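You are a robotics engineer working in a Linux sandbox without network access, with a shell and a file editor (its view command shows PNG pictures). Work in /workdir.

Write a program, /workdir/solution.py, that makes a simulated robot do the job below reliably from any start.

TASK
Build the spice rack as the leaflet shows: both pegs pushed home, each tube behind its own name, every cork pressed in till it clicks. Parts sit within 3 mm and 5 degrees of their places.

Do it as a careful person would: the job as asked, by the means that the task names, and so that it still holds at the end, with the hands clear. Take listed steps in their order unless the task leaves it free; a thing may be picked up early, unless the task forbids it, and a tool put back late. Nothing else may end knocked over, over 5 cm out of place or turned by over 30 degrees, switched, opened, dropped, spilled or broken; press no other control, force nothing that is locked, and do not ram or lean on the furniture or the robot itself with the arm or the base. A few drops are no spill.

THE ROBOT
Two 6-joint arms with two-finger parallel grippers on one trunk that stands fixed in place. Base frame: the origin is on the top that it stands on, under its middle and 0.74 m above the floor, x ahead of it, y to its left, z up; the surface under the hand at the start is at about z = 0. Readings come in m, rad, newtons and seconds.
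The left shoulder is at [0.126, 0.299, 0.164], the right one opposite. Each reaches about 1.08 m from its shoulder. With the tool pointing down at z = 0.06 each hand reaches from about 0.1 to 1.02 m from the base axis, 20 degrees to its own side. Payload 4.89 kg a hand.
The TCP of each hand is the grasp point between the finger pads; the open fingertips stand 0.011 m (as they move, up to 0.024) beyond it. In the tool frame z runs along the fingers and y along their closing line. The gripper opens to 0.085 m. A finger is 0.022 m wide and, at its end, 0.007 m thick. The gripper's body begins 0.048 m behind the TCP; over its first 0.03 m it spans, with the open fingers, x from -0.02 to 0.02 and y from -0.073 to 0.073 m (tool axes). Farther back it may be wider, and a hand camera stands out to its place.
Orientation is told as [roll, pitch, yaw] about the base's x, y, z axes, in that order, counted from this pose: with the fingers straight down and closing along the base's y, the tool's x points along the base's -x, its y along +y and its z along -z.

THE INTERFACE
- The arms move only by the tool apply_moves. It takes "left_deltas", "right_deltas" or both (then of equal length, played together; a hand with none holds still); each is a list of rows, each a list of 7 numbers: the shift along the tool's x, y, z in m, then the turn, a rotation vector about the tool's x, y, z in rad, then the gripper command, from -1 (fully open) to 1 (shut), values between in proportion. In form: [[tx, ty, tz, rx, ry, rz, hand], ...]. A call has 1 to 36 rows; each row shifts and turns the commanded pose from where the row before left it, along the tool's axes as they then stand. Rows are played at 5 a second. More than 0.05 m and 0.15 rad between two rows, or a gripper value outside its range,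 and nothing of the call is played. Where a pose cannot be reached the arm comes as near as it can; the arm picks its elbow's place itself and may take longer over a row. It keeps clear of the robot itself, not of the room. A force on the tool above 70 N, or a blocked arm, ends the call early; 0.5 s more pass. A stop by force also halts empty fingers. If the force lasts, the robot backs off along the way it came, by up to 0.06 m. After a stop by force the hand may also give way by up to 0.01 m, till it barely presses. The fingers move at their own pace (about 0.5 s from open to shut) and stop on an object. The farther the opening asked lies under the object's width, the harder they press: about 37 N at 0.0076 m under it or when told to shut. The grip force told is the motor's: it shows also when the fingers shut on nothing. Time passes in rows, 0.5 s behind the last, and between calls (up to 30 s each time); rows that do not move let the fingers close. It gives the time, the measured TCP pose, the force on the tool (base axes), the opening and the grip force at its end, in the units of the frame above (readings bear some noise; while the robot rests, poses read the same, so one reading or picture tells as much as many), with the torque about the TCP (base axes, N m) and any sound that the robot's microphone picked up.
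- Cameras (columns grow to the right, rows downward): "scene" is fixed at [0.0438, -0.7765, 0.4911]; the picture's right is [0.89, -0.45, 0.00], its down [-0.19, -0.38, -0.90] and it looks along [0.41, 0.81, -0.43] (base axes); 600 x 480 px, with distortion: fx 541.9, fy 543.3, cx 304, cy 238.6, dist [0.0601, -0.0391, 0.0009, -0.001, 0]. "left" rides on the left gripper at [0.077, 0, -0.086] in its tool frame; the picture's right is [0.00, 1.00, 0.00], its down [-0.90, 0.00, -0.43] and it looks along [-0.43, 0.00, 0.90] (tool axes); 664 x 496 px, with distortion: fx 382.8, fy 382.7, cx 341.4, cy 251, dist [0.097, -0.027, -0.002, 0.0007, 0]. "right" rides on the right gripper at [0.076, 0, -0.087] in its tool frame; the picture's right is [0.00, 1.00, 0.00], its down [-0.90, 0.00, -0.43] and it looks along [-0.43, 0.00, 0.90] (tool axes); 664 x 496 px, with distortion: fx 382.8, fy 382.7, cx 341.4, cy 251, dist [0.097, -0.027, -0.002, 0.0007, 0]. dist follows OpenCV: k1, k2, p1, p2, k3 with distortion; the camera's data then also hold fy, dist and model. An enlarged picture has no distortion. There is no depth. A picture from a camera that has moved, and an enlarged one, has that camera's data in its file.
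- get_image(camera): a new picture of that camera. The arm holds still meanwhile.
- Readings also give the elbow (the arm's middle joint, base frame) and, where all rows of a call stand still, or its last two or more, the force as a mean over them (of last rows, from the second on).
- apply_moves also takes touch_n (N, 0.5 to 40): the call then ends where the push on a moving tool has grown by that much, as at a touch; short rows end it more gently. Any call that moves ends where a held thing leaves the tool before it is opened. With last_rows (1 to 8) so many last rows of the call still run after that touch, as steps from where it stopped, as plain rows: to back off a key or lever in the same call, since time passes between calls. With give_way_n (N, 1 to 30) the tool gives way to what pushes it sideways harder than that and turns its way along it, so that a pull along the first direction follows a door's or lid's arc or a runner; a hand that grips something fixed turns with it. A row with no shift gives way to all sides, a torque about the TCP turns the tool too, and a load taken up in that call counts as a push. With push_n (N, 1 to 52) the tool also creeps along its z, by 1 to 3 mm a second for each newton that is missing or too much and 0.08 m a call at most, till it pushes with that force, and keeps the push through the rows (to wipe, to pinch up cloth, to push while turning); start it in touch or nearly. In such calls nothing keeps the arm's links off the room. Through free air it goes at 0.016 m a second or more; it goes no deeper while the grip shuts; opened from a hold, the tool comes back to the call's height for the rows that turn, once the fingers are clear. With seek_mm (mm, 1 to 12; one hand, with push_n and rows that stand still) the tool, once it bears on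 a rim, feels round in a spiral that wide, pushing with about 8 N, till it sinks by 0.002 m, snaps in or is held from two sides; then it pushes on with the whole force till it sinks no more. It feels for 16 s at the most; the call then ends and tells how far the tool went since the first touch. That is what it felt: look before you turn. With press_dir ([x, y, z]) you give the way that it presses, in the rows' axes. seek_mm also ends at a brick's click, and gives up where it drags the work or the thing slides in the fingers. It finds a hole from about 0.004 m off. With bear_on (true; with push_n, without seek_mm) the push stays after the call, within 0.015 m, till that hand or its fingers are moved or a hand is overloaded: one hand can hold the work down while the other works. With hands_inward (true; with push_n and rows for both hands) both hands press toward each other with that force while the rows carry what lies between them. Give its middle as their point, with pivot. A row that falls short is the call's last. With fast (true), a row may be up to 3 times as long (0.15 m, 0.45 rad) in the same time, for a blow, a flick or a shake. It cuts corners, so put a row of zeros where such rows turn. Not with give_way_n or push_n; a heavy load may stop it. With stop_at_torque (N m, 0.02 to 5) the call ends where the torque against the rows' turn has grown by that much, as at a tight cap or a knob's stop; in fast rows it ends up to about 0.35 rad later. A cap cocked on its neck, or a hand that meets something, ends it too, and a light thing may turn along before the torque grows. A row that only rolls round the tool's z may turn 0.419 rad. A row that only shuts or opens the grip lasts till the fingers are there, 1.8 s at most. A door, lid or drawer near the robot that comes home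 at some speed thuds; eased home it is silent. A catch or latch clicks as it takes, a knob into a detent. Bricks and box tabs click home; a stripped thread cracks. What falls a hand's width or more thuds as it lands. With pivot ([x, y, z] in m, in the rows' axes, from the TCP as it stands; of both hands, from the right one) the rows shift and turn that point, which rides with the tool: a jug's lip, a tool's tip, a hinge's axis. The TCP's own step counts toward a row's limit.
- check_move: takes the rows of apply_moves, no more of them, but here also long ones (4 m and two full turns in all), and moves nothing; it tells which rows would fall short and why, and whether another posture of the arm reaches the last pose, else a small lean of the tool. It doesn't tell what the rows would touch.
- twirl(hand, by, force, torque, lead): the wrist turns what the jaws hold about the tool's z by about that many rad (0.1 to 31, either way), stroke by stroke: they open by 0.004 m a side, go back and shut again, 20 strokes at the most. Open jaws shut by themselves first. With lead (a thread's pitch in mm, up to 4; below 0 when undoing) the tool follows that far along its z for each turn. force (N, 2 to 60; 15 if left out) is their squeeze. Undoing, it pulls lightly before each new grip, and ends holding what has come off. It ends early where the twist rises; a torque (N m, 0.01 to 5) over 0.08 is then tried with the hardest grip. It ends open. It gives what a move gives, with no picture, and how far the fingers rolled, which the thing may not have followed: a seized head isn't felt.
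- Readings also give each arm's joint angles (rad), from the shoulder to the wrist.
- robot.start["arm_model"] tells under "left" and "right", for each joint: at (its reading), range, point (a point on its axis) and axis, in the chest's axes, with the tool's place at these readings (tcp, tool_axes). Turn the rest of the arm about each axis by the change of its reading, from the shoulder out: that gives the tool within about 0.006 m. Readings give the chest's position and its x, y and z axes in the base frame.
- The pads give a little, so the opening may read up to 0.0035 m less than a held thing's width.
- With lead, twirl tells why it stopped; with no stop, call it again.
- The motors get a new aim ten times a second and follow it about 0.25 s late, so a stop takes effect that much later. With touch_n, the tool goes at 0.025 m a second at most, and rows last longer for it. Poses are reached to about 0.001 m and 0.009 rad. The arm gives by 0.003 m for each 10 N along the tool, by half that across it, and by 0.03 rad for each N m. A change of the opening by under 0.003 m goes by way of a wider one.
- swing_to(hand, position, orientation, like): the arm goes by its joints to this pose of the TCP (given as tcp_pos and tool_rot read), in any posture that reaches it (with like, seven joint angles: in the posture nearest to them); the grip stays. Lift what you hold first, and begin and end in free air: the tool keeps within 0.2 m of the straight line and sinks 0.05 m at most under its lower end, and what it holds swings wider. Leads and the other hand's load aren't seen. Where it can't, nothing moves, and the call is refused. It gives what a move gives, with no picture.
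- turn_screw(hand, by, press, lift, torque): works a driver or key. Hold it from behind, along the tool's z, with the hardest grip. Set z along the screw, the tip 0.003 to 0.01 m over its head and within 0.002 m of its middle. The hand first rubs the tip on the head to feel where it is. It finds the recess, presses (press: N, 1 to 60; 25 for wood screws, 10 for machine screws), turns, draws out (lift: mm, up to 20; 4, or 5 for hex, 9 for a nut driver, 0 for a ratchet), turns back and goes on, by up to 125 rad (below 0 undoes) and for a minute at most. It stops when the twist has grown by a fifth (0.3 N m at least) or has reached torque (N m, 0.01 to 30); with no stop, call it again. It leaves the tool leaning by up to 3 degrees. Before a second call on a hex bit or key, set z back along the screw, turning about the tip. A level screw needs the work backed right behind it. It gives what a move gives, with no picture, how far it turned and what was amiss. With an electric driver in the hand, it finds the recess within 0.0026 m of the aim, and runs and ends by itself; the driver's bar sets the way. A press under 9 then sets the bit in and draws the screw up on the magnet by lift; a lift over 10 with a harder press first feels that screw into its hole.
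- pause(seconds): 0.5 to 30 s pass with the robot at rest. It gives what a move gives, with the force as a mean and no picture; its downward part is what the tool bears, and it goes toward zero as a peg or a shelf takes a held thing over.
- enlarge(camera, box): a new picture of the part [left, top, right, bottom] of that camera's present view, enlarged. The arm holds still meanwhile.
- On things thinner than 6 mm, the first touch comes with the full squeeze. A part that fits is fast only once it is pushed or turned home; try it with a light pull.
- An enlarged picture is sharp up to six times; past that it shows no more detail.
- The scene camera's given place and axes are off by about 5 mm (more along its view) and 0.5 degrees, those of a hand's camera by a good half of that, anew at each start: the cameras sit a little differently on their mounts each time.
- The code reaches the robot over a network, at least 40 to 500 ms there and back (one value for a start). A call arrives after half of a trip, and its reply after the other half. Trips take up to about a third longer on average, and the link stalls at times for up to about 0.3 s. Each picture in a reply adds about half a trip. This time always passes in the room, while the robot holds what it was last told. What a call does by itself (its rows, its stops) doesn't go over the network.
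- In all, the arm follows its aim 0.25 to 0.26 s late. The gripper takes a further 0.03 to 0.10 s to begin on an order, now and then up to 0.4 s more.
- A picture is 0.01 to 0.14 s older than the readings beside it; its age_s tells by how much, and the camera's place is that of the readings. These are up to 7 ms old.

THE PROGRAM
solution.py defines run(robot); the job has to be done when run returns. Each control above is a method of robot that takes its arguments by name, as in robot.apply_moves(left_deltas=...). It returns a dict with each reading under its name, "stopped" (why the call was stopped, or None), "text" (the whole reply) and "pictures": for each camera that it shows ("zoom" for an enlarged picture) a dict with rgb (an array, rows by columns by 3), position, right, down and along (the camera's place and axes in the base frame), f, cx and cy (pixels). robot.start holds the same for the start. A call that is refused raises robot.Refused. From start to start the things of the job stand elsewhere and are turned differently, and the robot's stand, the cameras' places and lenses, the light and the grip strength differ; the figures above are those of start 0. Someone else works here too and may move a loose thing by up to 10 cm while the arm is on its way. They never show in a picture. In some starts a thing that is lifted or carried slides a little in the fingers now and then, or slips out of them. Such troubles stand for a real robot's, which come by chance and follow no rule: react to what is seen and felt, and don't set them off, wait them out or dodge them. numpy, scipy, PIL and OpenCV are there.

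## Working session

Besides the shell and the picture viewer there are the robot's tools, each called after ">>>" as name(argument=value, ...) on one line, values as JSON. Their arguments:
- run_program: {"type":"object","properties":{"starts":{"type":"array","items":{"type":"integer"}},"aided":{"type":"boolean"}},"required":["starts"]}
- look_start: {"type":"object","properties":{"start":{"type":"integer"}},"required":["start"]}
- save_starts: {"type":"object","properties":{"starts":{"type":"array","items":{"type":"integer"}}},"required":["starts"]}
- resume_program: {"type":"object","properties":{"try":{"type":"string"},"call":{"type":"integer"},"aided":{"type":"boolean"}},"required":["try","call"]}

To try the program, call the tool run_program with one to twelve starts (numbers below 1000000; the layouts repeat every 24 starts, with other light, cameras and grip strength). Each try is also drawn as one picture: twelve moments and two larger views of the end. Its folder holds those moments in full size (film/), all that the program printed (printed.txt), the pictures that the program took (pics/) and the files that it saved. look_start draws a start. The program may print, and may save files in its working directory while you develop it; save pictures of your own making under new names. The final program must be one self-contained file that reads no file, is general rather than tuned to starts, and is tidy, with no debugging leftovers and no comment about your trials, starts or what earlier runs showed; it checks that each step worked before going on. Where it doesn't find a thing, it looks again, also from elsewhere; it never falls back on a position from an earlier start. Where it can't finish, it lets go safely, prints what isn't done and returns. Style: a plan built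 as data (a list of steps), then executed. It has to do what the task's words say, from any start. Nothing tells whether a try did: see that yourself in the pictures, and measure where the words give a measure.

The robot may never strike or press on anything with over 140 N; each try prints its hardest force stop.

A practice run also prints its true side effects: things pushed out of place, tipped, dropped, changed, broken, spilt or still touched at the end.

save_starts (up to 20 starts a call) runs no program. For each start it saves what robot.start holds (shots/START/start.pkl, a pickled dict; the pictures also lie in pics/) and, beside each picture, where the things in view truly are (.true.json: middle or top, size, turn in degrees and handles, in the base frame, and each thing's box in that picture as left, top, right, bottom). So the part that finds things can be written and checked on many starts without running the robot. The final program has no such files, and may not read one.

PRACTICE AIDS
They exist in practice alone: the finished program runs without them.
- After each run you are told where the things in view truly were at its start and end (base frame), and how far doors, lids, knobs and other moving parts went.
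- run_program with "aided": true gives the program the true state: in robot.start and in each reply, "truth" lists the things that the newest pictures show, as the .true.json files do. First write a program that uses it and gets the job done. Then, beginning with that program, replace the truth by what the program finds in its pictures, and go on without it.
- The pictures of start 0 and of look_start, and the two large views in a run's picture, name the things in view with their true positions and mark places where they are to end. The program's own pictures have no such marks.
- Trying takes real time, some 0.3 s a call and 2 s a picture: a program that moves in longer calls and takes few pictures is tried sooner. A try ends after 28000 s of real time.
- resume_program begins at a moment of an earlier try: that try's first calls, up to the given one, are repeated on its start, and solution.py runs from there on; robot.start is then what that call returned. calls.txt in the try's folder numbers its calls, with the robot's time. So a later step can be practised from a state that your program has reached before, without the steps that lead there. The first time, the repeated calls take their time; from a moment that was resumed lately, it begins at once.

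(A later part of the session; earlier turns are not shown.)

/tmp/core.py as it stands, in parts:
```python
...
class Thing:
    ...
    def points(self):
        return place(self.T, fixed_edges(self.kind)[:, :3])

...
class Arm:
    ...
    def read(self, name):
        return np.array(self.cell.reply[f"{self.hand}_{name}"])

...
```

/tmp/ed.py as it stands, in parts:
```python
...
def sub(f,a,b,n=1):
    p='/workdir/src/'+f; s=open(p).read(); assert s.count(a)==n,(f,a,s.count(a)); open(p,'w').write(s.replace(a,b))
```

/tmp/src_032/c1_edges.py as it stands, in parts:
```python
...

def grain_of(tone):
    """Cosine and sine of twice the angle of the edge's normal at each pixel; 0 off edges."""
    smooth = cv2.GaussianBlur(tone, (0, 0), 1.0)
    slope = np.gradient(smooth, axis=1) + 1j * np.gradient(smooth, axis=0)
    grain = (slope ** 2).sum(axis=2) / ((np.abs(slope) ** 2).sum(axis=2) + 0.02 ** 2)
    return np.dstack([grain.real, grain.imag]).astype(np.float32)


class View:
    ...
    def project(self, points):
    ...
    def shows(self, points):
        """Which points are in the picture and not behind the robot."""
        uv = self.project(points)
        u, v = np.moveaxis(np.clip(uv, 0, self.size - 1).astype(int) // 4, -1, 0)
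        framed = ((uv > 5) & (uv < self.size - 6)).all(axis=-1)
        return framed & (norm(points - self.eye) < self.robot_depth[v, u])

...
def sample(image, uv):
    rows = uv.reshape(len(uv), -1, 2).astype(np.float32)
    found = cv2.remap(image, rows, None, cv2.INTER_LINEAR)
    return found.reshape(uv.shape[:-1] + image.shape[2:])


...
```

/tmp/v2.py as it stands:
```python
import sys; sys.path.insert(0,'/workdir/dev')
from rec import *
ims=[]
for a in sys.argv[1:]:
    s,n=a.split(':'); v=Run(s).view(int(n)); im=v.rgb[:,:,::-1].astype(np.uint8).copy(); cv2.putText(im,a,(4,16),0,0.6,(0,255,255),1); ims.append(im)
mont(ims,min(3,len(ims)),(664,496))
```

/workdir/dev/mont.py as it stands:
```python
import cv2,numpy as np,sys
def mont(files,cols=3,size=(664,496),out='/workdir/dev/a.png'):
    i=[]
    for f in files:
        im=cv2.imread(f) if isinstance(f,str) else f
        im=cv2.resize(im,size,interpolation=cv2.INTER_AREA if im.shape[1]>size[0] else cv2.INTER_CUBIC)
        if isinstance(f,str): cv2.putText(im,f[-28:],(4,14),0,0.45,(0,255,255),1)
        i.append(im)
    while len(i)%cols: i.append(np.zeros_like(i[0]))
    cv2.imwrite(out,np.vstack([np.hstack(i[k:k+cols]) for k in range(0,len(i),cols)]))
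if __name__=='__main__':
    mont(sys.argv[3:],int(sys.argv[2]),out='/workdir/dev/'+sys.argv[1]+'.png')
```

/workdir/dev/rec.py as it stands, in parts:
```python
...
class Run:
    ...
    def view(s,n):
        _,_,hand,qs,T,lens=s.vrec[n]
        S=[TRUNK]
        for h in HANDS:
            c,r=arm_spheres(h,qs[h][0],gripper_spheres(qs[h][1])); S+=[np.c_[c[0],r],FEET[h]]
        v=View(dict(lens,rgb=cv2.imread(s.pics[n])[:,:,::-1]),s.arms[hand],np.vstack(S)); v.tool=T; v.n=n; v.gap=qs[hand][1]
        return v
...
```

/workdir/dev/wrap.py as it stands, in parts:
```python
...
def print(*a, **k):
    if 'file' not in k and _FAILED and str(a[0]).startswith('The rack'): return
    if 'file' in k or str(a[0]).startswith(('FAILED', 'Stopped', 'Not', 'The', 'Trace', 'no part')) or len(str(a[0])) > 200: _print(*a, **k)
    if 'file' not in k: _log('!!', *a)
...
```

>>> run_program(starts=[240,241,242,243,244,245,246,247,248,249,250,251])

```text
start 240: the program ran to its end; ended at 938 s after 486 calls; force stops 0; side effects: none; picture: runs/032_start240/film.png
truly, at the start (base frame, m): slate plinth middle [0.29, 0.102, 0.012], turned -89.0 degrees; oak upright middle [0.318, -0.203, 0.051], turned 105.0 degrees; walnut peg middle [0.472, 0.208, 0.008], turned 157.0 degrees; oak upright middle [0.305, -0.389, 0.051], turned -29.0 degrees; walnut peg middle [0.459, -0.06, 0.008], turned -107.0 degrees; oak rail middle [0.38, 0.086, 0.007], turned -91.0 degrees; red pepper tube middle [0.376, 0.415, 0.073], turned -84.0 degrees; oregano tube middle [0.431, 0.447, 0.073], turned -84.0 degrees; turmeric tube middle [0.371, 0.469, 0.073], turned -84.0 degrees; cajun tube middle [0.426, 0.501, 0.073], turned -84.0 degrees; garlic tube middle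 [0.365, 0.522, 0.073], turned -84.0 degrees; cayenne tube middle [0.381, 0.361, 0.073], turned -84.0 degrees; curry tube middle [0.436, 0.394, 0.073], turned -84.0 degrees; cork stopper middle [0.438, 0.11, 0.013], turned 73.0 degrees; cork stopper middle [0.531, -0.232, 0.013], turned 41.0 degrees; cork stopper middle [0.31, -0.273, 0.013], turned -142.0 degrees
truly, at the end (base frame, m): slate plinth middle [0.29, 0.102, 0.012], turned -89.0 degrees; oak upright middle [0.298, 0.26, 0.061], turned 91.0 degrees; walnut peg middle [0.284, 0.26, 0.094], turned -89.0 degrees; oak upright middle [0.303, -0.056, 0.061], turned 91.0 degrees; walnut peg middle [0.289, -0.056, 0.094], turned -90.0 degrees; oak rail middle [0.301, 0.102, 0.083], turned -89.0 degrees; red pepper tube middle [0.298, 0.222, 0.079], turned -89.0 degrees; oregano tube middle [0.3, 0.181, 0.079], turned -89.0 degrees; turmeric tube middle [0.3, 0.142, 0.079], turned -89.0 degrees; cajun tube middle [0.301, 0.102, 0.079], turned -89.0 degrees; garlic tube middle [0.302, 0.062, 0.079], turned -89.0 degrees; cayenne tube middle [0.303, 0.022, 0.079], turned -89.0 degrees; curry tube middle [0.302, -0.018, 0.079], turned -88.0 degrees; cork stopper middle [0.298, 0.222, 0.145], turned 75.0 degrees; cork stopper middle [0.301, 0.102, 0.145], turned 92.0 degrees; cork stopper middle [0.3, 0.181, 0.145], turned -111.0 degrees
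The rack is built.
real 1543s cpu 95s calls 486 pics 79

start 241: the program ran to its end; ended at 1067 s after 502 calls; force stops 0; side effects: none; picture: runs/032_start241/film.png
truly, at the start (base frame, m): slate plinth middle [0.235, 0.108, 0.012], turned -94.0 degrees; oak upright middle [0.452, -0.376, 0.051], turned -153.0 degrees; walnut peg middle [0.444, 0.216, 0.008], turned -164.0 degrees; oak upright middle [0.267, -0.299, 0.051], turned -23.0 degrees; walnut peg middle [0.446, 0.028, 0.008], turned -100.0 degrees; oak rail middle [0.361, 0.111, 0.007], turned -87.0 degrees; red pepper tube middle [0.408, 0.388, 0.073], turned -55.0 degrees; oregano tube middle [0.44, 0.443, 0.073], turned -55.0 degrees; turmeric tube middle [0.377, 0.433, 0.073], turned -55.0 degrees; cajun tube middle [0.41, 0.488, 0.073], turned -55.0 degrees; garlic tube middle [0.347, 0.477, 0.073], turned -55.0 degrees; cayenne tube middle [0.439, 0.344, 0.073], turned -55.0 degrees; curry tube middle [0.471, 0.399, 0.073], turned -55.0 degrees; cork stopper middle [0.539, -0.18, 0.013], turned -65.0 degrees; cork stopper middle [0.188, -0.219, 0.013], turned -59.0 degrees; cork stopper middle [0.495, -0.064, 0.013], turned 97.0 degrees
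truly, at the end (base frame, m): slate plinth middle [0.235, 0.108, 0.012], turned -94.0 degrees; oak upright middle [0.234, -0.05, 0.061], turned -94.0 degrees; walnut peg middle [0.243, 0.266, 0.094], turned -94.0 degrees; oak upright middle [0.258, 0.265, 0.061], turned 86.0 degrees; walnut peg middle [0.22, -0.049, 0.094], turned -94.0 degrees; oak rail middle [0.246, 0.108, 0.083], turned -94.0 degrees; red pepper tube middle [0.253, 0.227, 0.079], turned -94.0 degrees; oregano tube middle [0.252, 0.187, 0.079], turned -94.0 degrees; turmeric tube middle [0.248, 0.147, 0.079], turned -94.0 degrees; cajun tube middle [0.245, 0.108, 0.079], turned -95.0 degrees; garlic tube middle [0.242, 0.068, 0.079], turned -94.0 degrees; cayenne tube middle [0.239, 0.027, 0.079], turned -94.0 degrees; curry tube middle [0.236, -0.012, 0.079], turned -96.0 degrees; cork stopper middle [0.239, 0.027, 0.145], turned 180.0 degrees; cork stopper middle [0.253, 0.227, 0.145], turned -39.0 degrees; cork stopper middle [0.242, 0.068, 0.145], turned -47.0 degrees
The rack is built.
real 1666s cpu 104s calls 502 pics 77

start 242: the program ran to its end; ended at 745 s after 453 calls; force stops 0; side effects: none; picture: runs/032_start242/film.png
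truly, at the start (base frame, m): slate plinth middle [0.288, 0.014, 0.012], turned -87.0 degrees; oak upright middle [0.198, -0.05, 0.051], turned 119.0 degrees; walnut peg middle [0.487, 0.058, 0.008], turned -79.0 degrees; oak upright middle [0.121, -0.072, 0.051], turned 51.0 degrees; walnut peg middle [0.468, -0.133, 0.008], turned -90.0 degrees; oak rail middle [0.385, -0.031, 0.007], turned 93.0 degrees; red pepper tube middle [0.409, 0.254, 0.073], turned -94.0 degrees; oregano tube middle [0.469, 0.278, 0.073], turned -94.0 degrees; turmeric tube middle [0.413, 0.308, 0.073], turned -94.0 degrees; cajun tube middle [0.472, 0.331, 0.073], turned -94.0 degrees; garlic tube middle [0.416, 0.362, 0.073], turned -94.0 degrees; cayenne tube middle [0.406, 0.2, 0.073], turned -94.0 degrees; curry tube middle [0.466, 0.224, 0.073], turned -94.0 degrees; cork stopper middle [0.193, 0.006, 0.013], turned 65.0 degrees; cork stopper middle [0.321, -0.521, 0.013], turned 59.0 degrees; cork stopper middle [0.51, -0.396, 0.013], turned 78.0 degrees
truly, at the end (base frame, m): slate plinth middle [0.288, 0.014, 0.012], turned -87.0 degrees; oak upright middle [0.292, 0.172, 0.061], turned 93.0 degrees; walnut peg middle [0.277, 0.171, 0.094], turned -88.0 degrees; oak upright middle [0.306, -0.144, 0.061], turned 93.0 degrees; walnut peg middle [0.292, -0.144, 0.094], turned -88.0 degrees; oak rail middle [0.299, 0.014, 0.083], turned 93.0 degrees; red pepper tube middle [0.292, 0.135, 0.079], turned -87.0 degrees; oregano tube middle [0.295, 0.094, 0.079], turned -87.0 degrees; turmeric tube middle [0.297, 0.054, 0.079], turned -87.0 degrees; cajun tube middle [0.299, 0.014, 0.079], turned -87.0 degrees; garlic tube middle [0.301, -0.026, 0.079], turned -87.0 degrees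; cayenne tube middle [0.302, -0.067, 0.079], turned -88.0 degrees; curry tube middle [0.305, -0.105, 0.079], turned -87.0 degrees; cork stopper middle [0.297, 0.054, 0.145], turned 69.0 degrees; cork stopper middle [0.302, -0.067, 0.145], turned 152.0 degrees; cork stopper middle [0.299, 0.014, 0.145], turned 140.0 degrees
The rack is built.
real 1228s cpu 70s calls 453 pics 75

start 243: the program ran to its end; ended at 1058 s after 479 calls; force stops 0; side effects: none; picture: runs/032_start243/film.png
truly, at the start (base frame, m): slate plinth middle [0.297, 0.102, 0.012], turned -90.0 degrees; oak upright middle [0.511, -0.177, 0.051], turned -29.0 degrees; walnut peg middle [0.473, 0.233, 0.008], turned 24.0 degrees; oak upright middle [0.114, -0.15, 0.051], turned -33.0 degrees; walnut peg middle [0.473, 0.079, 0.008], turned -86.0 degrees; oak rail middle [0.389, 0.111, 0.007], turned -89.0 degrees; red pepper tube middle [0.317, 0.431, 0.073], turned -106.0 degrees; oregano tube middle [0.38, 0.44, 0.073], turned -106.0 degrees; turmeric tube middle [0.332, 0.482, 0.073], turned -106.0 degrees; cajun tube middle [0.395, 0.492, 0.073], turned -106.0 degrees; garlic tube middle [0.347, 0.534, 0.073], turned -106.0 degrees; cayenne tube middle [0.302, 0.379, 0.073], turned -106.0 degrees; curry tube middle [0.365, 0.389, 0.073], turned -106.0 degrees; cork stopper middle [0.197, 0.103, 0.013], turned 99.0 degrees; cork stopper middle [0.284, -0.381, 0.013], turned 33.0 degrees; cork stopper middle [0.339, -0.253, 0.013], turned 14.0 degrees
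truly, at the end (base frame, m): slate plinth middle [0.297, 0.102, 0.012], turned -90.0 degrees; oak upright middle [0.306, -0.057, 0.061], turned -90.0 degrees; walnut peg middle [0.292, -0.056, 0.094], turned -91.0 degrees; oak upright middle [0.309, 0.259, 0.061], turned 90.0 degrees; walnut peg middle [0.294, 0.26, 0.094], turned -91.0 degrees; oak rail middle [0.307, 0.102, 0.083], turned -90.0 degrees; red pepper tube middle [0.307, 0.222, 0.079], turned -91.0 degrees; oregano tube middle [0.307, 0.182, 0.079], turned -91.0 degrees; turmeric tube middle [0.307, 0.142, 0.079], turned -91.0 degrees; cajun tube middle [0.307, 0.102, 0.079], turned -96.0 degrees; garlic tube middle [0.306, 0.061, 0.079], turned -92.0 degrees; cayenne tube middle [0.307, 0.022, 0.079], turned -91.0 degrees; curry tube middle [0.306, -0.018, 0.079], turned -90.0 degrees; cork stopper middle [0.307, 0.142, 0.145], turned 85.0 degrees; cork stopper middle [0.306, -0.018, 0.145], turned 45.0 degrees; cork stopper middle [0.307, 0.182, 0.145], turned 15.0 degrees
The rack is built.
real 1660s cpu 73s calls 479 pics 79

start 244: the program ran to its end; ended at 1094 s after 552 calls; force stops 0; side effects: none; picture: runs/032_start244/film.png
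truly, at the start (base frame, m): slate plinth middle [0.277, -0.021, 0.012], turned -86.0 degrees; oak upright middle [0.205, -0.332, 0.051], turned -12.0 degrees; walnut peg middle [0.471, 0.118, 0.008], turned -78.0 degrees; oak upright middle [0.524, -0.365, 0.051], turned 26.0 degrees; walnut peg middle [0.472, -0.06, 0.008], turned -105.0 degrees; oak rail middle [0.392, 0.017, 0.007], turned -89.0 degrees; red pepper tube middle [0.356, 0.3, 0.073], turned -60.0 degrees; oregano tube middle [0.392, 0.353, 0.073], turned -60.0 degrees; turmeric tube middle [0.328, 0.347, 0.073], turned -60.0 degrees; cajun tube middle [0.365, 0.399, 0.073], turned -60.0 degrees; garlic tube middle [0.301, 0.393, 0.073], turned -60.0 degrees; cayenne tube middle [0.383, 0.254, 0.073], turned -60.0 degrees; curry tube middle [0.419, 0.306, 0.073], turned -60.0 degrees; cork stopper middle [0.448, -0.147, 0.013], turned 80.0 degrees; cork stopper middle [0.278, -0.405, 0.013], turned 127.0 degrees; cork stopper middle [0.069, -0.058, 0.013], turned -125.0 degrees
truly, at the end (base frame, m): slate plinth middle [0.277, -0.021, 0.012], turned -86.0 degrees; oak upright middle [0.277, 0.137, 0.061], turned 95.0 degrees; walnut peg middle [0.285, -0.18, 0.094], turned -86.0 degrees; oak upright middle [0.299, -0.179, 0.061], turned 94.0 degrees; walnut peg middle [0.262, 0.136, 0.094], turned -86.0 degrees; oak rail middle [0.288, -0.021, 0.083], turned -86.0 degrees; red pepper tube middle [0.279, 0.098, 0.079], turned -87.0 degrees; oregano tube middle [0.281, 0.059, 0.079], turned -86.0 degrees; turmeric tube middle [0.285, 0.02, 0.079], turned -86.0 degrees; cajun tube middle [0.287, -0.021, 0.079], turned -86.0 degrees; garlic tube middle [0.29, -0.061, 0.079], turned -87.0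 degrees; cayenne tube middle [0.294, -0.1, 0.079], turned -86.0 degrees; curry tube middle [0.296, -0.14, 0.079], turned -86.0 degrees; cork stopper middle [0.285, 0.02, 0.145], turned 69.0 degrees; cork stopper middle [0.296, -0.14, 0.145], turned -170.0 degrees; cork stopper middle [0.294, -0.1, 0.145], turned 17.0 degrees
The rack is built.
real 1850s cpu 225s calls 552 pics 89

start 245: the program ran to its end; ended at 817 s after 487 calls; force stops 0; side effects: none; picture: runs/032_start245/film.png
truly, at the start (base frame, m): slate plinth middle [0.296, 0.1, 0.012], turned -90.0 degrees; oak upright middle [0.379, -0.097, 0.051], turned 90.0 degrees; walnut peg middle [0.472, 0.202, 0.008], turned -62.0 degrees; oak upright middle [0.524, -0.274, 0.051], turned -55.0 degrees; walnut peg middle [0.471, -0.012, 0.008], turned 21.0 degrees; oak rail middle [0.386, 0.095, 0.007], turned -87.0 degrees; red pepper tube middle [0.316, 0.433, 0.073], turned -67.0 degrees; oregano tube middle [0.359, 0.481, 0.073], turned -67.0 degrees; turmeric tube middle [0.295, 0.483, 0.073], turned -67.0 degrees; cajun tube middle [0.338, 0.53, 0.073], turned -67.0 degrees; garlic tube middle [0.274, 0.533, 0.073], turned -67.0 degrees; cayenne tube middle [0.336, 0.383, 0.073], turned -67.0 degrees; curry tube middle [0.379, 0.431, 0.073], turned -67.0 degrees; cork stopper middle [0.218, 0.077, 0.013], turned 39.0 degrees; cork stopper middle [0.457, -0.351, 0.013], turned -55.0 degrees; cork stopper middle [0.34, -0.181, 0.013], turned -58.0 degrees
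truly, at the end (base frame, m): slate plinth middle [0.297, 0.1, 0.012], turned -90.0 degrees; oak upright middle [0.307, 0.258, 0.061], turned 90.0 degrees; walnut peg middle [0.292, -0.058, 0.094], turned -90.0 degrees; oak upright middle [0.307, -0.058, 0.061], turned -90.0 degrees; walnut peg middle [0.293, 0.258, 0.094], turned -90.0 degrees; oak rail middle [0.307, 0.1, 0.083], turned -90.0 degrees; red pepper tube middle [0.307, 0.22, 0.079], turned -90.0 degrees; oregano tube middle [0.308, 0.18, 0.079], turned -90.0 degrees; turmeric tube middle [0.308, 0.14, 0.079], turned -90.0 degrees; cajun tube middle [0.308, 0.1, 0.079], turned -90.0 degrees; garlic tube middle [0.307, 0.061, 0.079], turned -89.0 degrees; cayenne tube middle [0.306, 0.02, 0.079], turned -89.0 degrees; curry tube middle [0.308, -0.02, 0.079], turned -91.0 degrees; cork stopper middle [0.308, 0.1, 0.145], turned 9.0 degrees; cork stopper middle [0.306, 0.02, 0.145], turned 6.0 degrees; cork stopper middle [0.307, 0.22, 0.145], turned -44.0 degrees
The rack is built.
real 1308s cpu 70s calls 487 pics 83

start 246: the program ran to its end; ended at 1016 s after 467 calls; force stops 0; side effects: none; picture: runs/032_start246/film.png
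truly, at the start (base frame, m): slate plinth middle [0.307, 0.001, 0.012], turned -93.0 degrees; oak upright middle [0.203, -0.051, 0.051], turned 128.0 degrees; walnut peg middle [0.473, 0.175, 0.008], turned -6.0 degrees; oak upright middle [0.325, -0.377, 0.051], turned 2.0 degrees; walnut peg middle [0.485, -0.066, 0.008], turned -88.0 degrees; oak rail middle [0.408, 0.007, 0.007], turned -88.0 degrees; red pepper tube middle [0.357, 0.322, 0.073], turned -75.0 degrees; oregano tube middle [0.405, 0.364, 0.073], turned -75.0 degrees; turmeric tube middle [0.342, 0.374, 0.073], turned -75.0 degrees; cajun tube middle [0.391, 0.416, 0.073], turned -75.0 degrees; garlic tube middle [0.328, 0.426, 0.073], turned -75.0 degrees; cayenne tube middle [0.371, 0.27, 0.073], turned -75.0 degrees; curry tube middle [0.42, 0.312, 0.073], turned -75.0 degrees; cork stopper middle [0.327, -0.213, 0.013], turned -85.0 degrees; cork stopper middle [0.471, -0.181, 0.013], turned -106.0 degrees; cork stopper middle [0.533, -0.435, 0.013], turned -158.0 degrees
truly, at the end (base frame, m): slate plinth middle [0.307, 0.001, 0.012], turned -93.0 degrees; oak upright middle [0.327, 0.158, 0.061], turned 87.0 degrees; walnut peg middle [0.293, -0.157, 0.094], turned -93.0 degrees; oak upright middle [0.308, -0.158, 0.061], turned 87.0 degrees; walnut peg middle [0.313, 0.159, 0.094], turned -94.0 degrees; oak rail middle [0.317, 0.0, 0.083], turned -93.0 degrees; red pepper tube middle [0.324, 0.12, 0.079], turned -93.0 degrees; oregano tube middle [0.323, 0.08, 0.079], turned -93.0 degrees; turmeric tube middle [0.319, 0.04, 0.079], turned -92.0 degrees; cajun tube middle [0.317, 0.0, 0.079], turned -94.0 degrees; garlic tube middle [0.314, -0.04, 0.079], turned -94.0 degrees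; cayenne tube middle [0.312, -0.08, 0.079], turned -94.0 degrees; curry tube middle [0.31, -0.12, 0.079], turned -93.0 degrees; cork stopper middle [0.31, -0.12, 0.145], turned -43.0 degrees; cork stopper middle [0.319, 0.04, 0.145], turned -88.0 degrees; cork stopper middle [0.324, 0.12, 0.145], turned -94.0 degrees
The rack is built.
real 1571s cpu 71s calls 467 pics 76

start 247: the program ran to its end; ended at 989 s after 495 calls; force stops 0; side effects: none; picture: runs/032_start247/film.png
truly, at the start (base frame, m): slate plinth middle [0.265, 0.114, 0.012], turned -91.0 degrees; oak upright middle [0.308, -0.229, 0.051], turned -18.0 degrees; walnut peg middle [0.463, 0.1, 0.008], turned -31.0 degrees; oak upright middle [0.176, -0.222, 0.051], turned 25.0 degrees; walnut peg middle [0.473, 0.011, 0.008], turned 62.0 degrees; oak rail middle [0.38, 0.092, 0.007], turned -83.0 degrees; red pepper tube middle [0.32, 0.404, 0.073], turned -101.0 degrees; oregano tube middle [0.382, 0.42, 0.073], turned -101.0 degrees; turmeric tube middle [0.33, 0.457, 0.073], turned -101.0 degrees; cajun tube middle [0.392, 0.473, 0.073], turned -101.0 degrees; garlic tube middle [0.34, 0.51, 0.073], turned -101.0 degrees; cayenne tube middle [0.309, 0.351, 0.073], turned -101.0 degrees; curry tube middle [0.371, 0.367, 0.073], turned -101.0 degrees; cork stopper middle [0.254, -0.171, 0.013], turned 154.0 degrees; cork stopper middle [0.152, 0.081, 0.013], turned -81.0 degrees; cork stopper middle [0.53, -0.265, 0.013], turned 9.0 degrees
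truly, at the end (base frame, m): slate plinth middle [0.265, 0.114, 0.012], turned -91.0 degrees; oak upright middle [0.274, -0.044, 0.061], turned -91.0 degrees; walnut peg middle [0.26, -0.044, 0.094], turned -91.0 degrees; oak upright middle [0.278, 0.272, 0.061], turned 89.0 degrees; walnut peg middle [0.262, 0.272, 0.094], turned -90.0 degrees; oak rail middle [0.275, 0.114, 0.083], turned -91.0 degrees; red pepper tube middle [0.276, 0.235, 0.079], turned -88.0 degrees; oregano tube middle [0.277, 0.195, 0.079], turned -95.0 degrees; turmeric tube middle [0.275, 0.154, 0.079], turned -91.0 degrees; cajun tube middle [0.276, 0.115, 0.079], turned -92.0 degrees; garlic tube middle [0.275, 0.074, 0.079], turned -92.0 degrees; cayenne tube middle [0.274, 0.035, 0.079], turned -91.0 degrees; curry tube middle [0.273, -0.006, 0.079], turned -89.0 degrees; cork stopper middle [0.276, 0.235, 0.145], turned 161.0 degrees; cork stopper middle [0.276, 0.115, 0.145], turned -67.0 degrees; cork stopper middle [0.274, 0.035, 0.145], turned 9.0 degrees
The rack is built.
real 1570s cpu 76s calls 495 pics 83

start 248: the program ran to its end; ended at 995 s after 473 calls; force stops 0; side effects: none; picture: runs/032_start248/film.png
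truly, at the start (base frame, m): slate plinth middle [0.291, 0.1, 0.012], turned -88.0 degrees; oak upright middle [0.208, -0.166, 0.051], turned 120.0 degrees; walnut peg middle [0.473, 0.218, 0.008], turned -102.0 degrees; oak upright middle [0.357, -0.143, 0.051], turned -7.0 degrees; walnut peg middle [0.482, 0.037, 0.008], turned 105.0 degrees; oak rail middle [0.401, 0.081, 0.007], turned -90.0 degrees; red pepper tube middle [0.349, 0.383, 0.073], turned -72.0 degrees; oregano tube middle [0.396, 0.427, 0.073], turned -72.0 degrees; turmeric tube middle [0.332, 0.434, 0.073], turned -72.0 degrees; cajun tube middle [0.378, 0.478, 0.073], turned -72.0 degrees; garlic tube middle [0.315, 0.485, 0.073], turned -72.0 degrees; cayenne tube middle [0.366, 0.332, 0.073], turned -72.0 degrees; curry tube middle [0.413, 0.375, 0.073], turned -72.0 degrees; cork stopper middle [0.177, 0.142, 0.013], turned -179.0 degrees; cork stopper middle [0.129, 0.034, 0.013], turned 58.0 degrees; cork stopper middle [0.517, -0.243, 0.013], turned 2.0 degrees
truly, at the end (base frame, m): slate plinth middle [0.291, 0.1, 0.012], turned -88.0 degrees; oak upright middle [0.306, -0.058, 0.061], turned 92.0 degrees; walnut peg middle [0.284, 0.258, 0.094], turned -88.0 degrees; oak upright middle [0.298, 0.258, 0.061], turned 92.0 degrees; walnut peg middle [0.292, -0.058, 0.094], turned -89.0 degrees; oak rail middle [0.302, 0.1, 0.083], turned -88.0 degrees; red pepper tube middle [0.298, 0.221, 0.079], turned -88.0 degrees; oregano tube middle [0.299, 0.18, 0.079], turned -89.0 degrees; turmeric tube middle [0.302, 0.14, 0.079], turned -89.0 degrees; cajun tube middle [0.301, 0.1, 0.079], turned -88.0 degrees; garlic tube middle [0.304, 0.061, 0.079], turned -89.0 degrees; cayenne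 tube middle [0.305, 0.02, 0.079], turned -89.0 degrees; curry tube middle [0.306, -0.019, 0.079], turned -89.0 degrees; cork stopper middle [0.301, 0.1, 0.145], turned 165.0 degrees; cork stopper middle [0.305, 0.02, 0.145], turned -46.0 degrees; cork stopper middle [0.302, 0.14, 0.145], turned 48.0 degrees
The rack is built.
real 1600s cpu 109s calls 473 pics 79

start 249: the program ran to its end; ended at 857 s after 454 calls; force stops 0; side effects: none; picture: runs/032_start249/film.png
truly, at the start (base frame, m): slate plinth middle [0.213, 0.059, 0.012], turned -94.0 degrees; oak upright middle [0.13, -0.299, 0.051], turned -40.0 degrees; walnut peg middle [0.487, 0.169, 0.008], turned -54.0 degrees; oak upright middle [0.214, -0.28, 0.051], turned -79.0 degrees; walnut peg middle [0.484, -0.022, 0.008], turned -135.0 degrees; oak rail middle [0.402, 0.091, 0.007], turned -89.0 degrees; red pepper tube middle [0.293, 0.392, 0.073], turned -96.0 degrees; oregano tube middle [0.353, 0.412, 0.073], turned -96.0 degrees; turmeric tube middle [0.299, 0.445, 0.073], turned -96.0 degrees; cajun tube middle [0.359, 0.466, 0.073], turned -96.0 degrees; garlic tube middle [0.305, 0.499, 0.073], turned -96.0 degrees; cayenne tube middle [0.287, 0.338, 0.073], turned -96.0 degrees; curry tube middle [0.347, 0.358, 0.073], turned -96.0 degrees; cork stopper middle [0.314, -0.127, 0.013], turned 78.0 degrees; cork stopper middle [0.31, -0.008, 0.013], turned 115.0 degrees; cork stopper middle [0.176, -0.231, 0.013], turned 10.0 degrees
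truly, at the end (base frame, m): slate plinth middle [0.213, 0.059, 0.012], turned -94.0 degrees; oak upright middle [0.211, -0.099, 0.061], turned 86.0 degrees; walnut peg middle [0.221, 0.217, 0.094], turned -95.0 degrees; oak upright middle [0.236, 0.216, 0.061], turned -94.0 degrees; walnut peg middle [0.197, -0.098, 0.094], turned -94.0 degrees; oak rail middle [0.224, 0.058, 0.083], turned -94.0 degrees; red pepper tube middle [0.232, 0.177, 0.079], turned -98.0 degrees; oregano tube middle [0.229, 0.139, 0.079], turned -94.0 degrees; turmeric tube middle [0.226, 0.098, 0.079], turned -94.0 degrees; cajun tube middle [0.224, 0.058, 0.079], turned -94.0 degrees; garlic tube middle [0.219, 0.018, 0.079], turned -94.0 degrees; cayenne tube middle [0.218, -0.021, 0.079], turned -94.0 degrees; curry tube middle [0.214, -0.061, 0.079], turned -94.0 degrees; cork stopper middle [0.229, 0.139, 0.145], turned 89.0 degrees; cork stopper middle [0.218, -0.021, 0.145], turned 110.0 degrees; cork stopper middle [0.224, 0.058, 0.145], turned 20.0 degrees
The rack is built.
real 1407s cpu 81s calls 454 pics 75

start 250: the program did not end by itself; ended at 88 s after 56 calls; force stops 0; side effects: none; picture: runs/032_start250/film.png
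truly, at the start (base frame, m): slate plinth middle [0.29, 0.015, 0.012], turned -89.0 degrees; oak upright middle [0.199, -0.094, 0.051], turned 4.0 degrees; walnut peg middle [0.477, 0.138, 0.008], turned -62.0 degrees; oak upright middle [0.339, -0.214, 0.051], turned -43.0 degrees; walnut peg middle [0.491, -0.075, 0.008], turned -103.0 degrees; oak rail middle [0.405, 0.002, 0.007], turned -89.0 degrees; red pepper tube middle [0.398, 0.298, 0.073], turned -101.0 degrees; oregano tube middle [0.46, 0.314, 0.073], turned -101.0 degrees; turmeric tube middle [0.407, 0.351, 0.073], turned -101.0 degrees; cajun tube middle [0.469, 0.367, 0.073], turned -101.0 degrees; garlic tube middle [0.417, 0.404, 0.073], turned -101.0 degrees; cayenne tube middle [0.388, 0.245, 0.073], turned -101.0 degrees; curry tube middle [0.45, 0.26, 0.073], turned -101.0 degrees; cork stopper middle [0.147, -0.321, 0.013], turned -11.0 degrees; cork stopper middle [0.505, -0.249, 0.013], turned 33.0 degrees; cork stopper middle [0.396, -0.398, 0.013], turned -17.0 degrees
truly, at the end (base frame, m): slate plinth middle [0.29, 0.015, 0.012], turned -89.0 degrees; oak upright middle [0.199, -0.094, 0.051], turned 4.0 degrees; walnut peg middle [0.477, 0.138, 0.008], turned -62.0 degrees; oak upright middle [0.339, -0.214, 0.051], turned -43.0 degrees; walnut peg middle [0.491, -0.075, 0.008], turned -103.0 degrees; oak rail middle [0.405, 0.002, 0.007], turned -89.0 degrees; red pepper tube middle [0.398, 0.298, 0.073], turned -101.0 degrees; oregano tube middle [0.46, 0.314, 0.073], turned -101.0 degrees; turmeric tube middle [0.407, 0.351, 0.073], turned -101.0 degrees; cajun tube middle [0.469, 0.367, 0.073], turned -101.0 degrees; garlic tube middle [0.417, 0.404, 0.073], turned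 -101.0 degrees; cayenne tube middle [0.388, 0.245, 0.073], turned -101.0 degrees; curry tube middle [0.45, 0.26, 0.073], turned -101.0 degrees; cork stopper middle [0.147, -0.321, 0.013], turned -11.0 degrees; cork stopper middle [0.505, -0.249, 0.013], turned 33.0 degrees; cork stopper middle [0.396, -0.398, 0.013], turned -17.0 degrees

start 251: the program ran to its end; ended at 1160 s after 560 calls; force stops 0; side effects: none; picture: runs/032_start251/film.png
truly, at the start (base frame, m): slate plinth middle [0.284, -0.003, 0.012], turned -95.0 degrees; oak upright middle [0.457, -0.19, 0.051], turned -139.0 degrees; walnut peg middle [0.479, 0.11, 0.008], turned -98.0 degrees; oak upright middle [0.645, -0.312, 0.051], turned -155.0 degrees; walnut peg middle [0.479, -0.048, 0.008], turned -34.0 degrees; oak rail middle [0.391, 0.006, 0.007], turned -89.0 degrees; red pepper tube middle [0.397, 0.282, 0.073], turned -76.0 degrees; oregano tube middle [0.447, 0.322, 0.073], turned -76.0 degrees; turmeric tube middle [0.384, 0.335, 0.073], turned -76.0 degrees; cajun tube middle [0.434, 0.375, 0.073], turned -76.0 degrees; garlic tube middle [0.371, 0.387, 0.073], turned -76.0 degrees; cayenne tube middle [0.41, 0.23, 0.073], turned -76.0 degrees; curry tube middle [0.46, 0.27, 0.073], turned -76.0 degrees; cork stopper middle [0.217, -0.388, 0.013], turned 85.0 degrees; cork stopper middle [0.308, -0.309, 0.013], turned 64.0 degrees; cork stopper middle [0.264, -0.258, 0.013], turned 92.0 degrees
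truly, at the end (base frame, m): slate plinth middle [0.284, -0.003, 0.012], turned -95.0 degrees; oak upright middle [0.308, 0.153, 0.061], turned -95.0 degrees; walnut peg middle [0.294, 0.155, 0.094], turned -95.0 degrees; oak upright middle [0.282, -0.162, 0.061], turned -95.0 degrees; walnut peg middle [0.267, -0.16, 0.094], turned -95.0 degrees; oak rail middle [0.295, -0.004, 0.083], turned -95.0 degrees; red pepper tube middle [0.306, 0.116, 0.079], turned -95.0 degrees; oregano tube middle [0.302, 0.076, 0.079], turned -94.0 degrees; turmeric tube middle [0.299, 0.036, 0.079], turned -95.0 degrees; cajun tube middle [0.295, -0.003, 0.079], turned -94.0 degrees; garlic tube middle [0.291, -0.043, 0.079], turned -96.0 degrees; cayenne tube middle [0.288, -0.083, 0.079], turned -95.0 degrees; curry tube middle [0.286, -0.124, 0.079], turned -97.0 degrees; cork stopper middle [0.299, 0.036, 0.145], turned 93.0 degrees; cork stopper middle [0.291, -0.043, 0.145], turned 137.0 degrees; cork stopper middle [0.306, 0.116, 0.145], turned 88.0 degrees
The rack is built.
real 1784s cpu 135s calls 560 pics 86
```

```bash
cd /workdir; ls -la runs/032_start250 runs/032_start250/pics | head -60; echo; cat runs/032_start250/printed.txt; echo ---; cat runs/032_start250/log.txt; echo ---; tail -15 runs/032_start250/calls.txt
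```

```text
runs/032_start250:
total 1448
drwxr-xr-x   4 agent agent    4096 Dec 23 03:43 .
drwxr-xr-x 114 agent agent    4096 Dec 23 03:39 ..
-rw-r--r--   1 agent agent    1168 Jan  1  1970 calls.txt
drwxr-xr-x   2 agent agent    4096 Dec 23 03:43 film
-rw-r--r--   1 agent agent 1367321 Jan  1  1970 film.png
-rw-r--r--   1 agent agent       0 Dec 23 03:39 log.txt
drwxr-xr-x   2 agent agent    4096 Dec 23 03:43 pics
-rw-r--r--   1 agent agent       0 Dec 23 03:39 printed.txt
-rw-r--r--   1 agent agent   92413 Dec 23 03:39 solution.py

runs/032_start250/pics:
total 7408
drwxr-xr-x 2 agent agent   4096 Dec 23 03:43 .
drwxr-xr-x 4 agent agent   4096 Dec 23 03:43 ..
-rw-r--r-- 1 agent agent    268 Jan  1  1970 000_left.json
-rw-r--r-- 1 agent agent 358037 Jan  1  1970 000_left.png
-rw-r--r-- 1 agent agent    268 Jan  1  1970 000_right.json
-rw-r--r-- 1 agent agent 391400 Jan  1  1970 000_right.png
-rw-r--r-- 1 agent agent    271 Jan  1  1970 000_scene.json
-rw-r--r-- 1 agent agent 367330 Jan  1  1970 000_scene.png
-rw-r--r-- 1 agent agent    270 Jan  1  1970 008_left.json
-rw-r--r-- 1 agent agent 378034 Jan  1  1970 008_left.png
-rw-r--r-- 1 agent agent    271 Jan  1  1970 012_left.json
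-rw-r--r-- 1 agent agent 376091 Jan  1  1970 012_left.png
-rw-r--r-- 1 agent agent    273 Jan  1  1970 015_left.json
-rw-r--r-- 1 agent agent 424307 Jan  1  1970 015_left.png
-rw-r--r-- 1 agent agent    276 Jan  1  1970 019_left.json
-rw-r--r-- 1 agent agent 375292 Jan  1  1970 019_left.png
-rw-r--r-- 1 agent agent    280 Jan  1  1970 025_right.json
-rw-r--r-- 1 agent agent 390859 Jan  1  1970 025_right.png
-rw-r--r-- 1 agent agent    274 Jan  1  1970 028_right.json
-rw-r--r-- 1 agent agent 395478 Jan  1  1970 028_right.png
-rw-r--r-- 1 agent agent    273 Jan  1  1970 032_right.json
-rw-r--r-- 1 agent agent 405786 Jan  1  1970 032_right.png
-rw-r--r-- 1 agent agent    271 Jan  1  1970 035_right.json
-rw-r--r-- 1 agent agent 390635 Jan  1  1970 035_right.png
-rw-r--r-- 1 agent agent    275 Jan  1  1970 039_right.json
-rw-r--r-- 1 agent agent 398686 Jan  1  1970 039_right.png
-rw-r--r-- 1 agent agent    270 Jan  1  1970 043_right.json
-rw-r--r-- 1 agent agent 385915 Jan  1  1970 043_right.png
-rw-r--r-- 1 agent agent    274 Jan  1  1970 046_right.json
-rw-r--r-- 1 agent agent 413143 Jan  1  1970 046_right.png
-rw-r--r-- 1 agent agent    278 Jan  1  1970 050_right.json
-rw-r--r-- 1 agent agent 410839 Jan  1  1970 050_right.png
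-rw-r--r-- 1 agent agent    276 Jan  1  1970 057_left.json
-rw-r--r-- 1 agent agent 414827 Jan  1  1970 057_left.png
-rw-r--r-- 1 agent agent    275 Jan  1  1970 060_left.json
-rw-r--r-- 1 agent agent 398284 Jan  1  1970 060_left.png
-rw-r--r-- 1 agent agent    272 Jan  1  1970 064_left.json
-rw-r--r-- 1 agent agent 377519 Jan  1  1970 064_left.png
-rw-r--r-- 1 agent agent    275 Jan  1  1970 068_left.json
-rw-r--r-- 1 agent agent 403996 Jan  1  1970 068_left.png

---
---
42 63.0 s get_image
43 63.5 s check_move
44 69.1 s apply_moves
45 69.4 s check_move
46 75.0 s apply_moves
47 75.2 s get_image
48 75.8 s check_move
49 79.3 s apply_moves
50 79.6 s get_image
51 80.1 s check_move
52 83.5 s apply_moves
53 83.8 s get_image
54 84.3 s check_move
55 87.9 s apply_moves
56 88.1 s get_image
```

```bash
cd /workdir && python3 dev/sum.py 032 | cut -c1-1500; free -m; dmesg 2>/dev/null | tail -5; cat /sys/fs/cgroup/memory.events /sys/fs/cgroup/memory.max /sys/fs/cgroup/memory.peak 2>/dev/null; df -h /workdir /tmp
```

```text
# 032_start240 cork 4@386 L !the cork is not where it was R snap s-0.3 o-1.0 | cork 7@461 L/8 snap s-1.0 o-1.1 !!! The rack is built.
# 032_start241 cork 7@450 chk chk chk chk chk chk R/45 !the right arm fell short of a pose chk s0.3 R snap s-0.5 o-2.8 !!! The rack is built.
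# 032_start242 cork 7@429 L/15 snap s0.5 o-0.5 !!! The rack is built.
# 032_start243 peg 1@116 R !the fingers did not shut on the peg R s14.2 o13.2 PT o-0.1 | cork 4@397 L HOLDv68[-3.3, -0.8, -0.0, 1.5, -2.9, 0.0] snap s-3.4 o-0.4 | cork 7@457 L snap s-1.2 o1.4 !!! The rack is built.
# 032_start244 upright 2@94 R HOLDv20[-0.2, -0.0, 2.6, 0.1, 5.2, -1.2] rim rim rim rim rim s13.5 !stopped 14 mm short of its seat s0.3 o2.0 | peg 1@168 R !the peg is not where it was R s14.5 o12.9 PT o-0.1 | tube 3@277 L s2.3 o1.7 PT o2.5 | cork 4@444 L HOLDv70[-2.5, 0.3, -0.0, 0.6, -3.5, 0.0] snap s-0.7 o-2.3 | cork 6@484 L/8 HOLDv76[-2.0, 0.9, 4.1, -0.2, -3.9, 0.0] snap s-0.5 o-0.9 | cork 7@504 R/8 snap s-0.2 o-1.3 !!! The rack is built.
# 032_start245 cork 7@465 R snap s-0.1 o-1.1 !!! The rack is built.
# 032_start246 cork 2@336 L HOLDv58[-2.1, 1.2, 0.0, -2.8, 10.4, 0.0] snap s-1.4 o-1.0 | cork 7@438 L/8 !no room to grip the cork that way L/15 snap s0.1 o0.8 !!! The rack is built.
# 032_start247 upright 1@56 L HOLDv17[1.5, -0.9, 27.4, 4.1, -21.1, -0.1] s-0.3 o1.7 | tube 1@211 L HOLDv42[0.3, 0.5, 12.3, 1.5, 8.8, 0.0] s0.4 o1.7 | cork 3@393 L HOLDv69[-1.6, -0.9, 2.2, -0.0, 12.0, 0.0] snap s-2.3 o-1.6 | cork 7@473 L snap s-0.6 o1.5 !!! The rack is built.
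# 032_start248 cork 2@333 L !the cork is not where it was R snap s-0.3 o-0.3 | cork 7@448 L snap s-0.1 o0.4 !!! The rack is built.
# 032_start249 cork 7@432 L HOLDv73[0.5, -0.8, -4.1, -1.3, -3.7, 0.0] snap s-0.8 o3.7 !!! The rack is built.
# 032_start250 
# 032_start251 cork 2@338 L !the fingers did not shut on the cork R thud !the cork slipped out of the fingers R snap s-0.5 o0.1 | cork 4@419 L HOLDv72[-2.9, -1.6, 0.0, 0.7, 8.1, 0.0] rim rim rim rim rim s8.7 !stopped 9 mm short of its seat snap s-2.7 o-0.6 | cork 7@515 R/45 s-0.2 L snap s-0.4 o0.7 !!! The rack is built.
               total        used        free      shared  buff/cache   available
Mem:            3984         374        3509          13         333        3610
Swap:              0           0           0
Filesystem      Size  Used Avail Use% Mounted on
/dev/vda        252G  5.2G   76G   7% /
/dev/vda        252G  5.2G   76G   7% /
```

View /workdir/runs/032_start251/film.png

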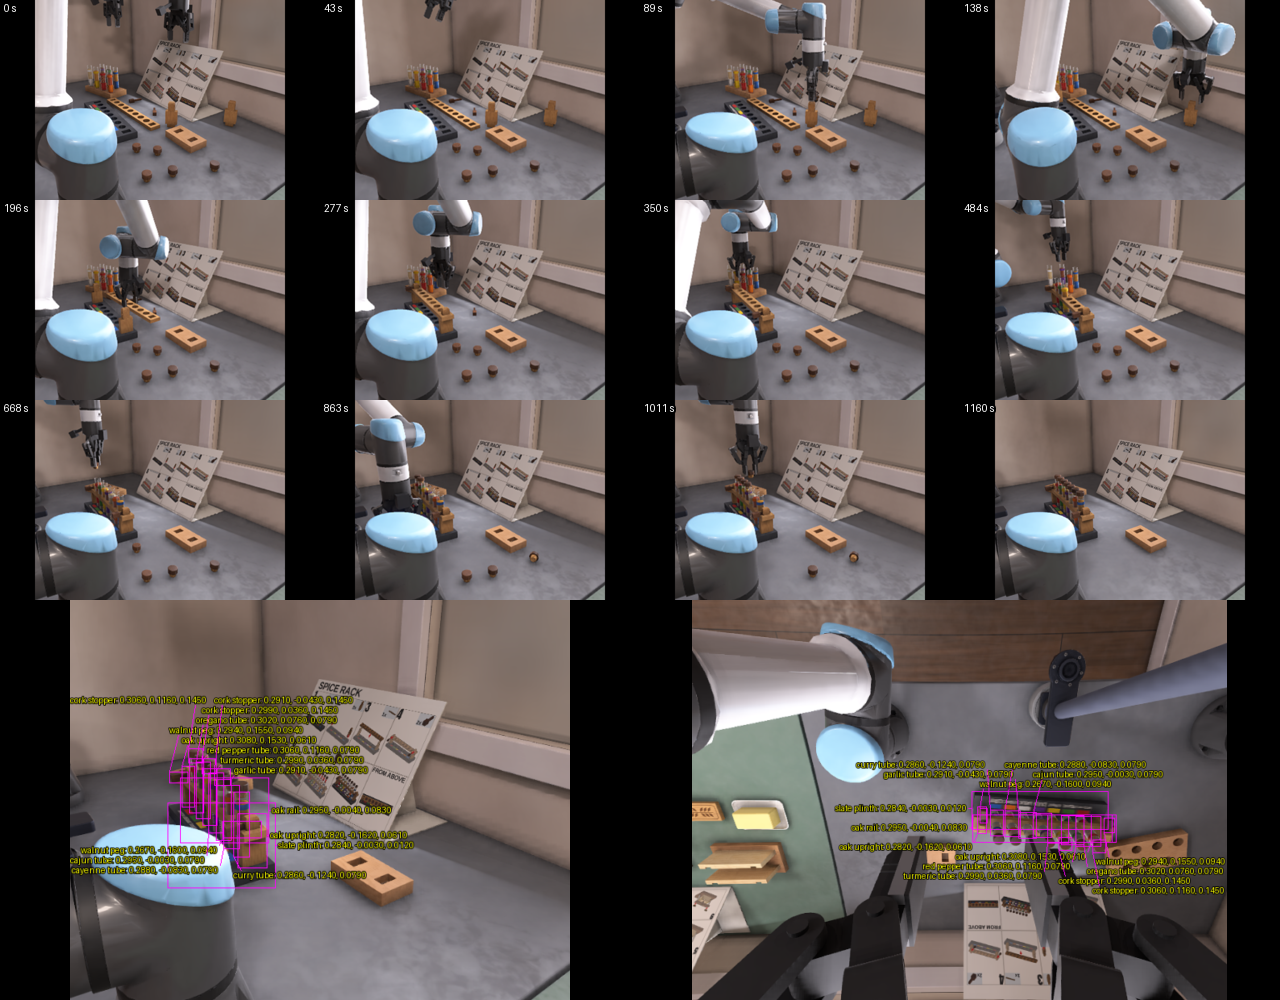

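```bash
cd /workdir && cat dev/off.py | head -60; grep -n "\.tone\|\.rgb\|table_tone" src/*.py dev/rec.py dev/t_*.py dev/wrap.py /tmp/v2.py; cat > /tmp/mem.py <<'E'
import sys, resource
sys.argv=['x']+sys.argv[1:]
exec(open('/workdir/dev/t_survey.py').read())
print('peak MB', resource.getrusage(resource.RUSAGE_SELF).ru_maxrss/1024)
E
python3 -c "
import resource, numpy, cv2, scipy.ndimage, scipy.optimize, scipy.spatial.transform, scipy.spatial.distance
print('base MB', resource.getrusage(resource.RUSAGE_SELF).ru_maxrss/1024)"; python3 /tmp/mem.py 1
```

```text
import glob,pickle,time,sys,os
os.chdir('/workdir'); sys.path.insert(0,'/workdir/dev')
for f in sorted(glob.glob('/workdir/src/[abc]*.py')): exec(compile(open(f).read(),f,'exec'))
FOUND=globals().get('FOUND',0.25)
from mont import mont
TRUTH=pickle.load(open('/workdir/dev/truth.pkl','rb'))
np.set_printoptions(precision=2,suppress=True,linewidth=170)
class A:
    def __init__(s,h): s.hand=h; s.mount=np.zeros(6)
def spheres(q,gap=.085):
    S=[TRUNK]
    for h in HANDS:
        c,r=arm_spheres(h,q[h],gripper_spheres(gap)); S+=[np.c_[c[0],r],FEET[h]]
    return np.vstack(S)
def load(f):
    o=pickle.load(open(f,'rb')); arms={h:A(h) for h in HANDS}
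    return arms,[View(x['pic'],arms[x['hand']],spheres(x['q'])) for x in o]
SETS={int(f.split('start')[1].split('/')[0]):f for f in sorted(glob.glob('/workdir/runs/01[56]_start*/survey.pkl'))}
def tr(s,name): return [t for t in TRUTH[s%24] if name in t['name']]
def draw(view,things,around=(),k=1):
    im=view.rgb[:,:,::-1].astype(np.uint8).copy(); im=cv2.resize(im,None,fx=k,fy=k,interpolation=cv2.INTER_CUBIC)
    for t in things:
        for u in (visible_edges(t,view,list(around) or things)[1]+.5)*k-.5: cv2.circle(im,(int(u[0]*16),int(u[1]*16)),10,(0,255,0),-1,cv2.LINE_AA,4)
    return im
src/c1_edges.py:19:        self.rgb = picture["rgb"].astype(np.float32)
src/c1_edges.py:20:        self.size = np.array(self.rgb.shape[1::-1])
src/c1_edges.py:21:        red, green, blue = np.moveaxis(np.log(self.rgb + 12), 2, 0)
src/c1_edges.py:22:        self.tone = np.dstack([(red + green + blue) / 3, red - blue, green - (red + blue) / 2])
src/c1_edges.py:23:        self.grain = grain_of(self.tone)
src/c1_edges.py:35:    def table_tone(self):
src/c1_edges.py:37:        return np.median(sample(self.tone, self.project(points[self.shows(points)])), axis=0)
src/c1_edges.py:128:    light, red, pale = (sample(view.tone, uv) - view.table_tone).T
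src/c1_edges.py:190:    colours = sample(view.rgb, uv[:, None, None] + normals[:, None, None] * offsets[:, None, None] + aside)
src/c2_search.py:33:    mask = np.zeros(view.rgb.shape[:2], np.uint8)
src/c2_search.py:51:        tone = sample(view.tone, uv) - view.table_tone
src/c2_search.py:160:        tone = sample(view.tone, view.project(points)) - view.table_tone
src/c2_search.py:224:        tones.append((sample(view.tone, uv) - view.table_tone)[:, 1:])
src/c2_search.py:225:        weights.append(square ** 2 * np.where(sample(view.rgb, uv).max(axis=1) < 245, 1, 0.02) + 1e-9)
dev/rec.py:34:    im=cv2.warpAffine(view.rgb[:,:,::-1].astype(np.uint8),np.array([[k,0,t[0]],[0,k,t[1]]]),size,flags=cv2.INTER_CUBIC)
/tmp/v2.py:5:    s,n=a.split(':'); v=Run(s).view(int(n)); im=v.rgb[:,:,::-1].astype(np.uint8).copy(); cv2.putText(im,a,(4,16),0,0.6,(0,255,255),1); ims.append(im)
base MB 89.94140625
1 32s [True, True] dm0.0 names True plinth:1/1.7 rail:1/1.6 upright:2/1.5 peg:2/0.6 cork:7/1.6 tube:7/1.8 [1, 1, 1, 1, 1, 1, 1] min up 0.73 min diff 0.57
peak MB 553.28125
```

```bash
cd /workdir && cat /tmp/ed.py && python3 - <<'E'
import sys; sys.path.insert(0,'/tmp')
from ed import sub
sub('c1_edges.py','''def grain_of(tone):''','''def tone_of(rgb):
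    """How light, how red and how pale the colours are, on a scale of ratios."""
    red, green, blue = np.moveaxis(np.log(rgb.astype(np.float32) + 12), -1, 0)
    return np.stack([(red + green + blue) / 3, red - blue, green - (red + blue) / 2], axis=-1)


def grain_of(tone):''')
sub('c1_edges.py','''        self.rgb = picture["rgb"].astype(np.float32)
        self.size = np.array(self.rgb.shape[1::-1])
        red, green, blue = np.moveaxis(np.log(self.rgb + 12), 2, 0)
        self.tone = np.dstack([(red + green + blue) / 3, red - blue, green - (red + blue) / 2])
        self.grain = grain_of(self.tone)
''','''        self.rgb = picture["rgb"]
        self.size = np.array(self.rgb.shape[1::-1])
        self.grain = grain_of(tone_of(self.rgb))
''')
sub('c1_edges.py','''        return np.median(sample(self.tone, self.project(points[self.shows(points)])), axis=0)
''','''        return np.median(tone_of(sample(self.rgb, self.project(points[self.shows(points)]))), axis=0)

    def tone(self, uv):
        """The tone at these pixels, against that of the table."""
        return tone_of(sample(self.rgb, uv)) - self.table_tone
''')
sub('c1_edges.py','''cv2.remap(image, rows, None''','''cv2.remap(np.asarray(image, np.float32), rows, None''')
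sub('c1_edges.py','''(sample(view.tone, uv) - view.table_tone).T''','''view.tone(uv).T''')
sub('c2_search.py','''tone = sample(view.tone, uv) - view.table_tone''','''tone = view.tone(uv)''')
sub('c2_search.py','''        tone = sample(view.tone, view.project(points)) - view.table_tone
''','''        tone = view.tone(view.project(points))
''')
sub('c2_search.py','''(sample(view.tone, uv) - view.table_tone)[:, 1:]''','''view.tone(uv)[:, 1:]''')
E
grep -n "sample(" src/*.py; python3 /tmp/mem.py 1
```

```text
import re
def sub(f,a,b,n=1):
    p='/workdir/src/'+f; s=open(p).read(); assert s.count(a)==n,(f,a,s.count(a)); open(p,'w').write(s.replace(a,b))
src/c1_edges.py:41:        return np.median(tone_of(sample(self.rgb, self.project(points[self.shows(points)]))), axis=0)
src/c1_edges.py:45:        return tone_of(sample(self.rgb, uv)) - self.table_tone
src/c1_edges.py:84:def sample(image, uv):
src/c1_edges.py:123:    return (sample(grain, uv) * doubled).sum(axis=-1)
src/c1_edges.py:198:    colours = sample(view.rgb, uv[:, None, None] + normals[:, None, None] * offsets[:, None, None] + aside)
src/c2_search.py:50:        shown = (view.shows(grid) & (sample(mask, uv) == 0))[..., None]
src/c2_search.py:225:        weights.append(square ** 2 * np.where(sample(view.rgb, uv).max(axis=1) < 245, 1, 0.02) + 1e-9)
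1 33s [True, True] dm0.0 names True plinth:1/1.7 rail:1/1.6 upright:2/1.5 peg:2/0.6 cork:7/1.6 tube:7/1.8 [1, 1, 1, 1, 1, 1, 1] min up 0.73 min diff 0.57
peak MB 430.0234375
```

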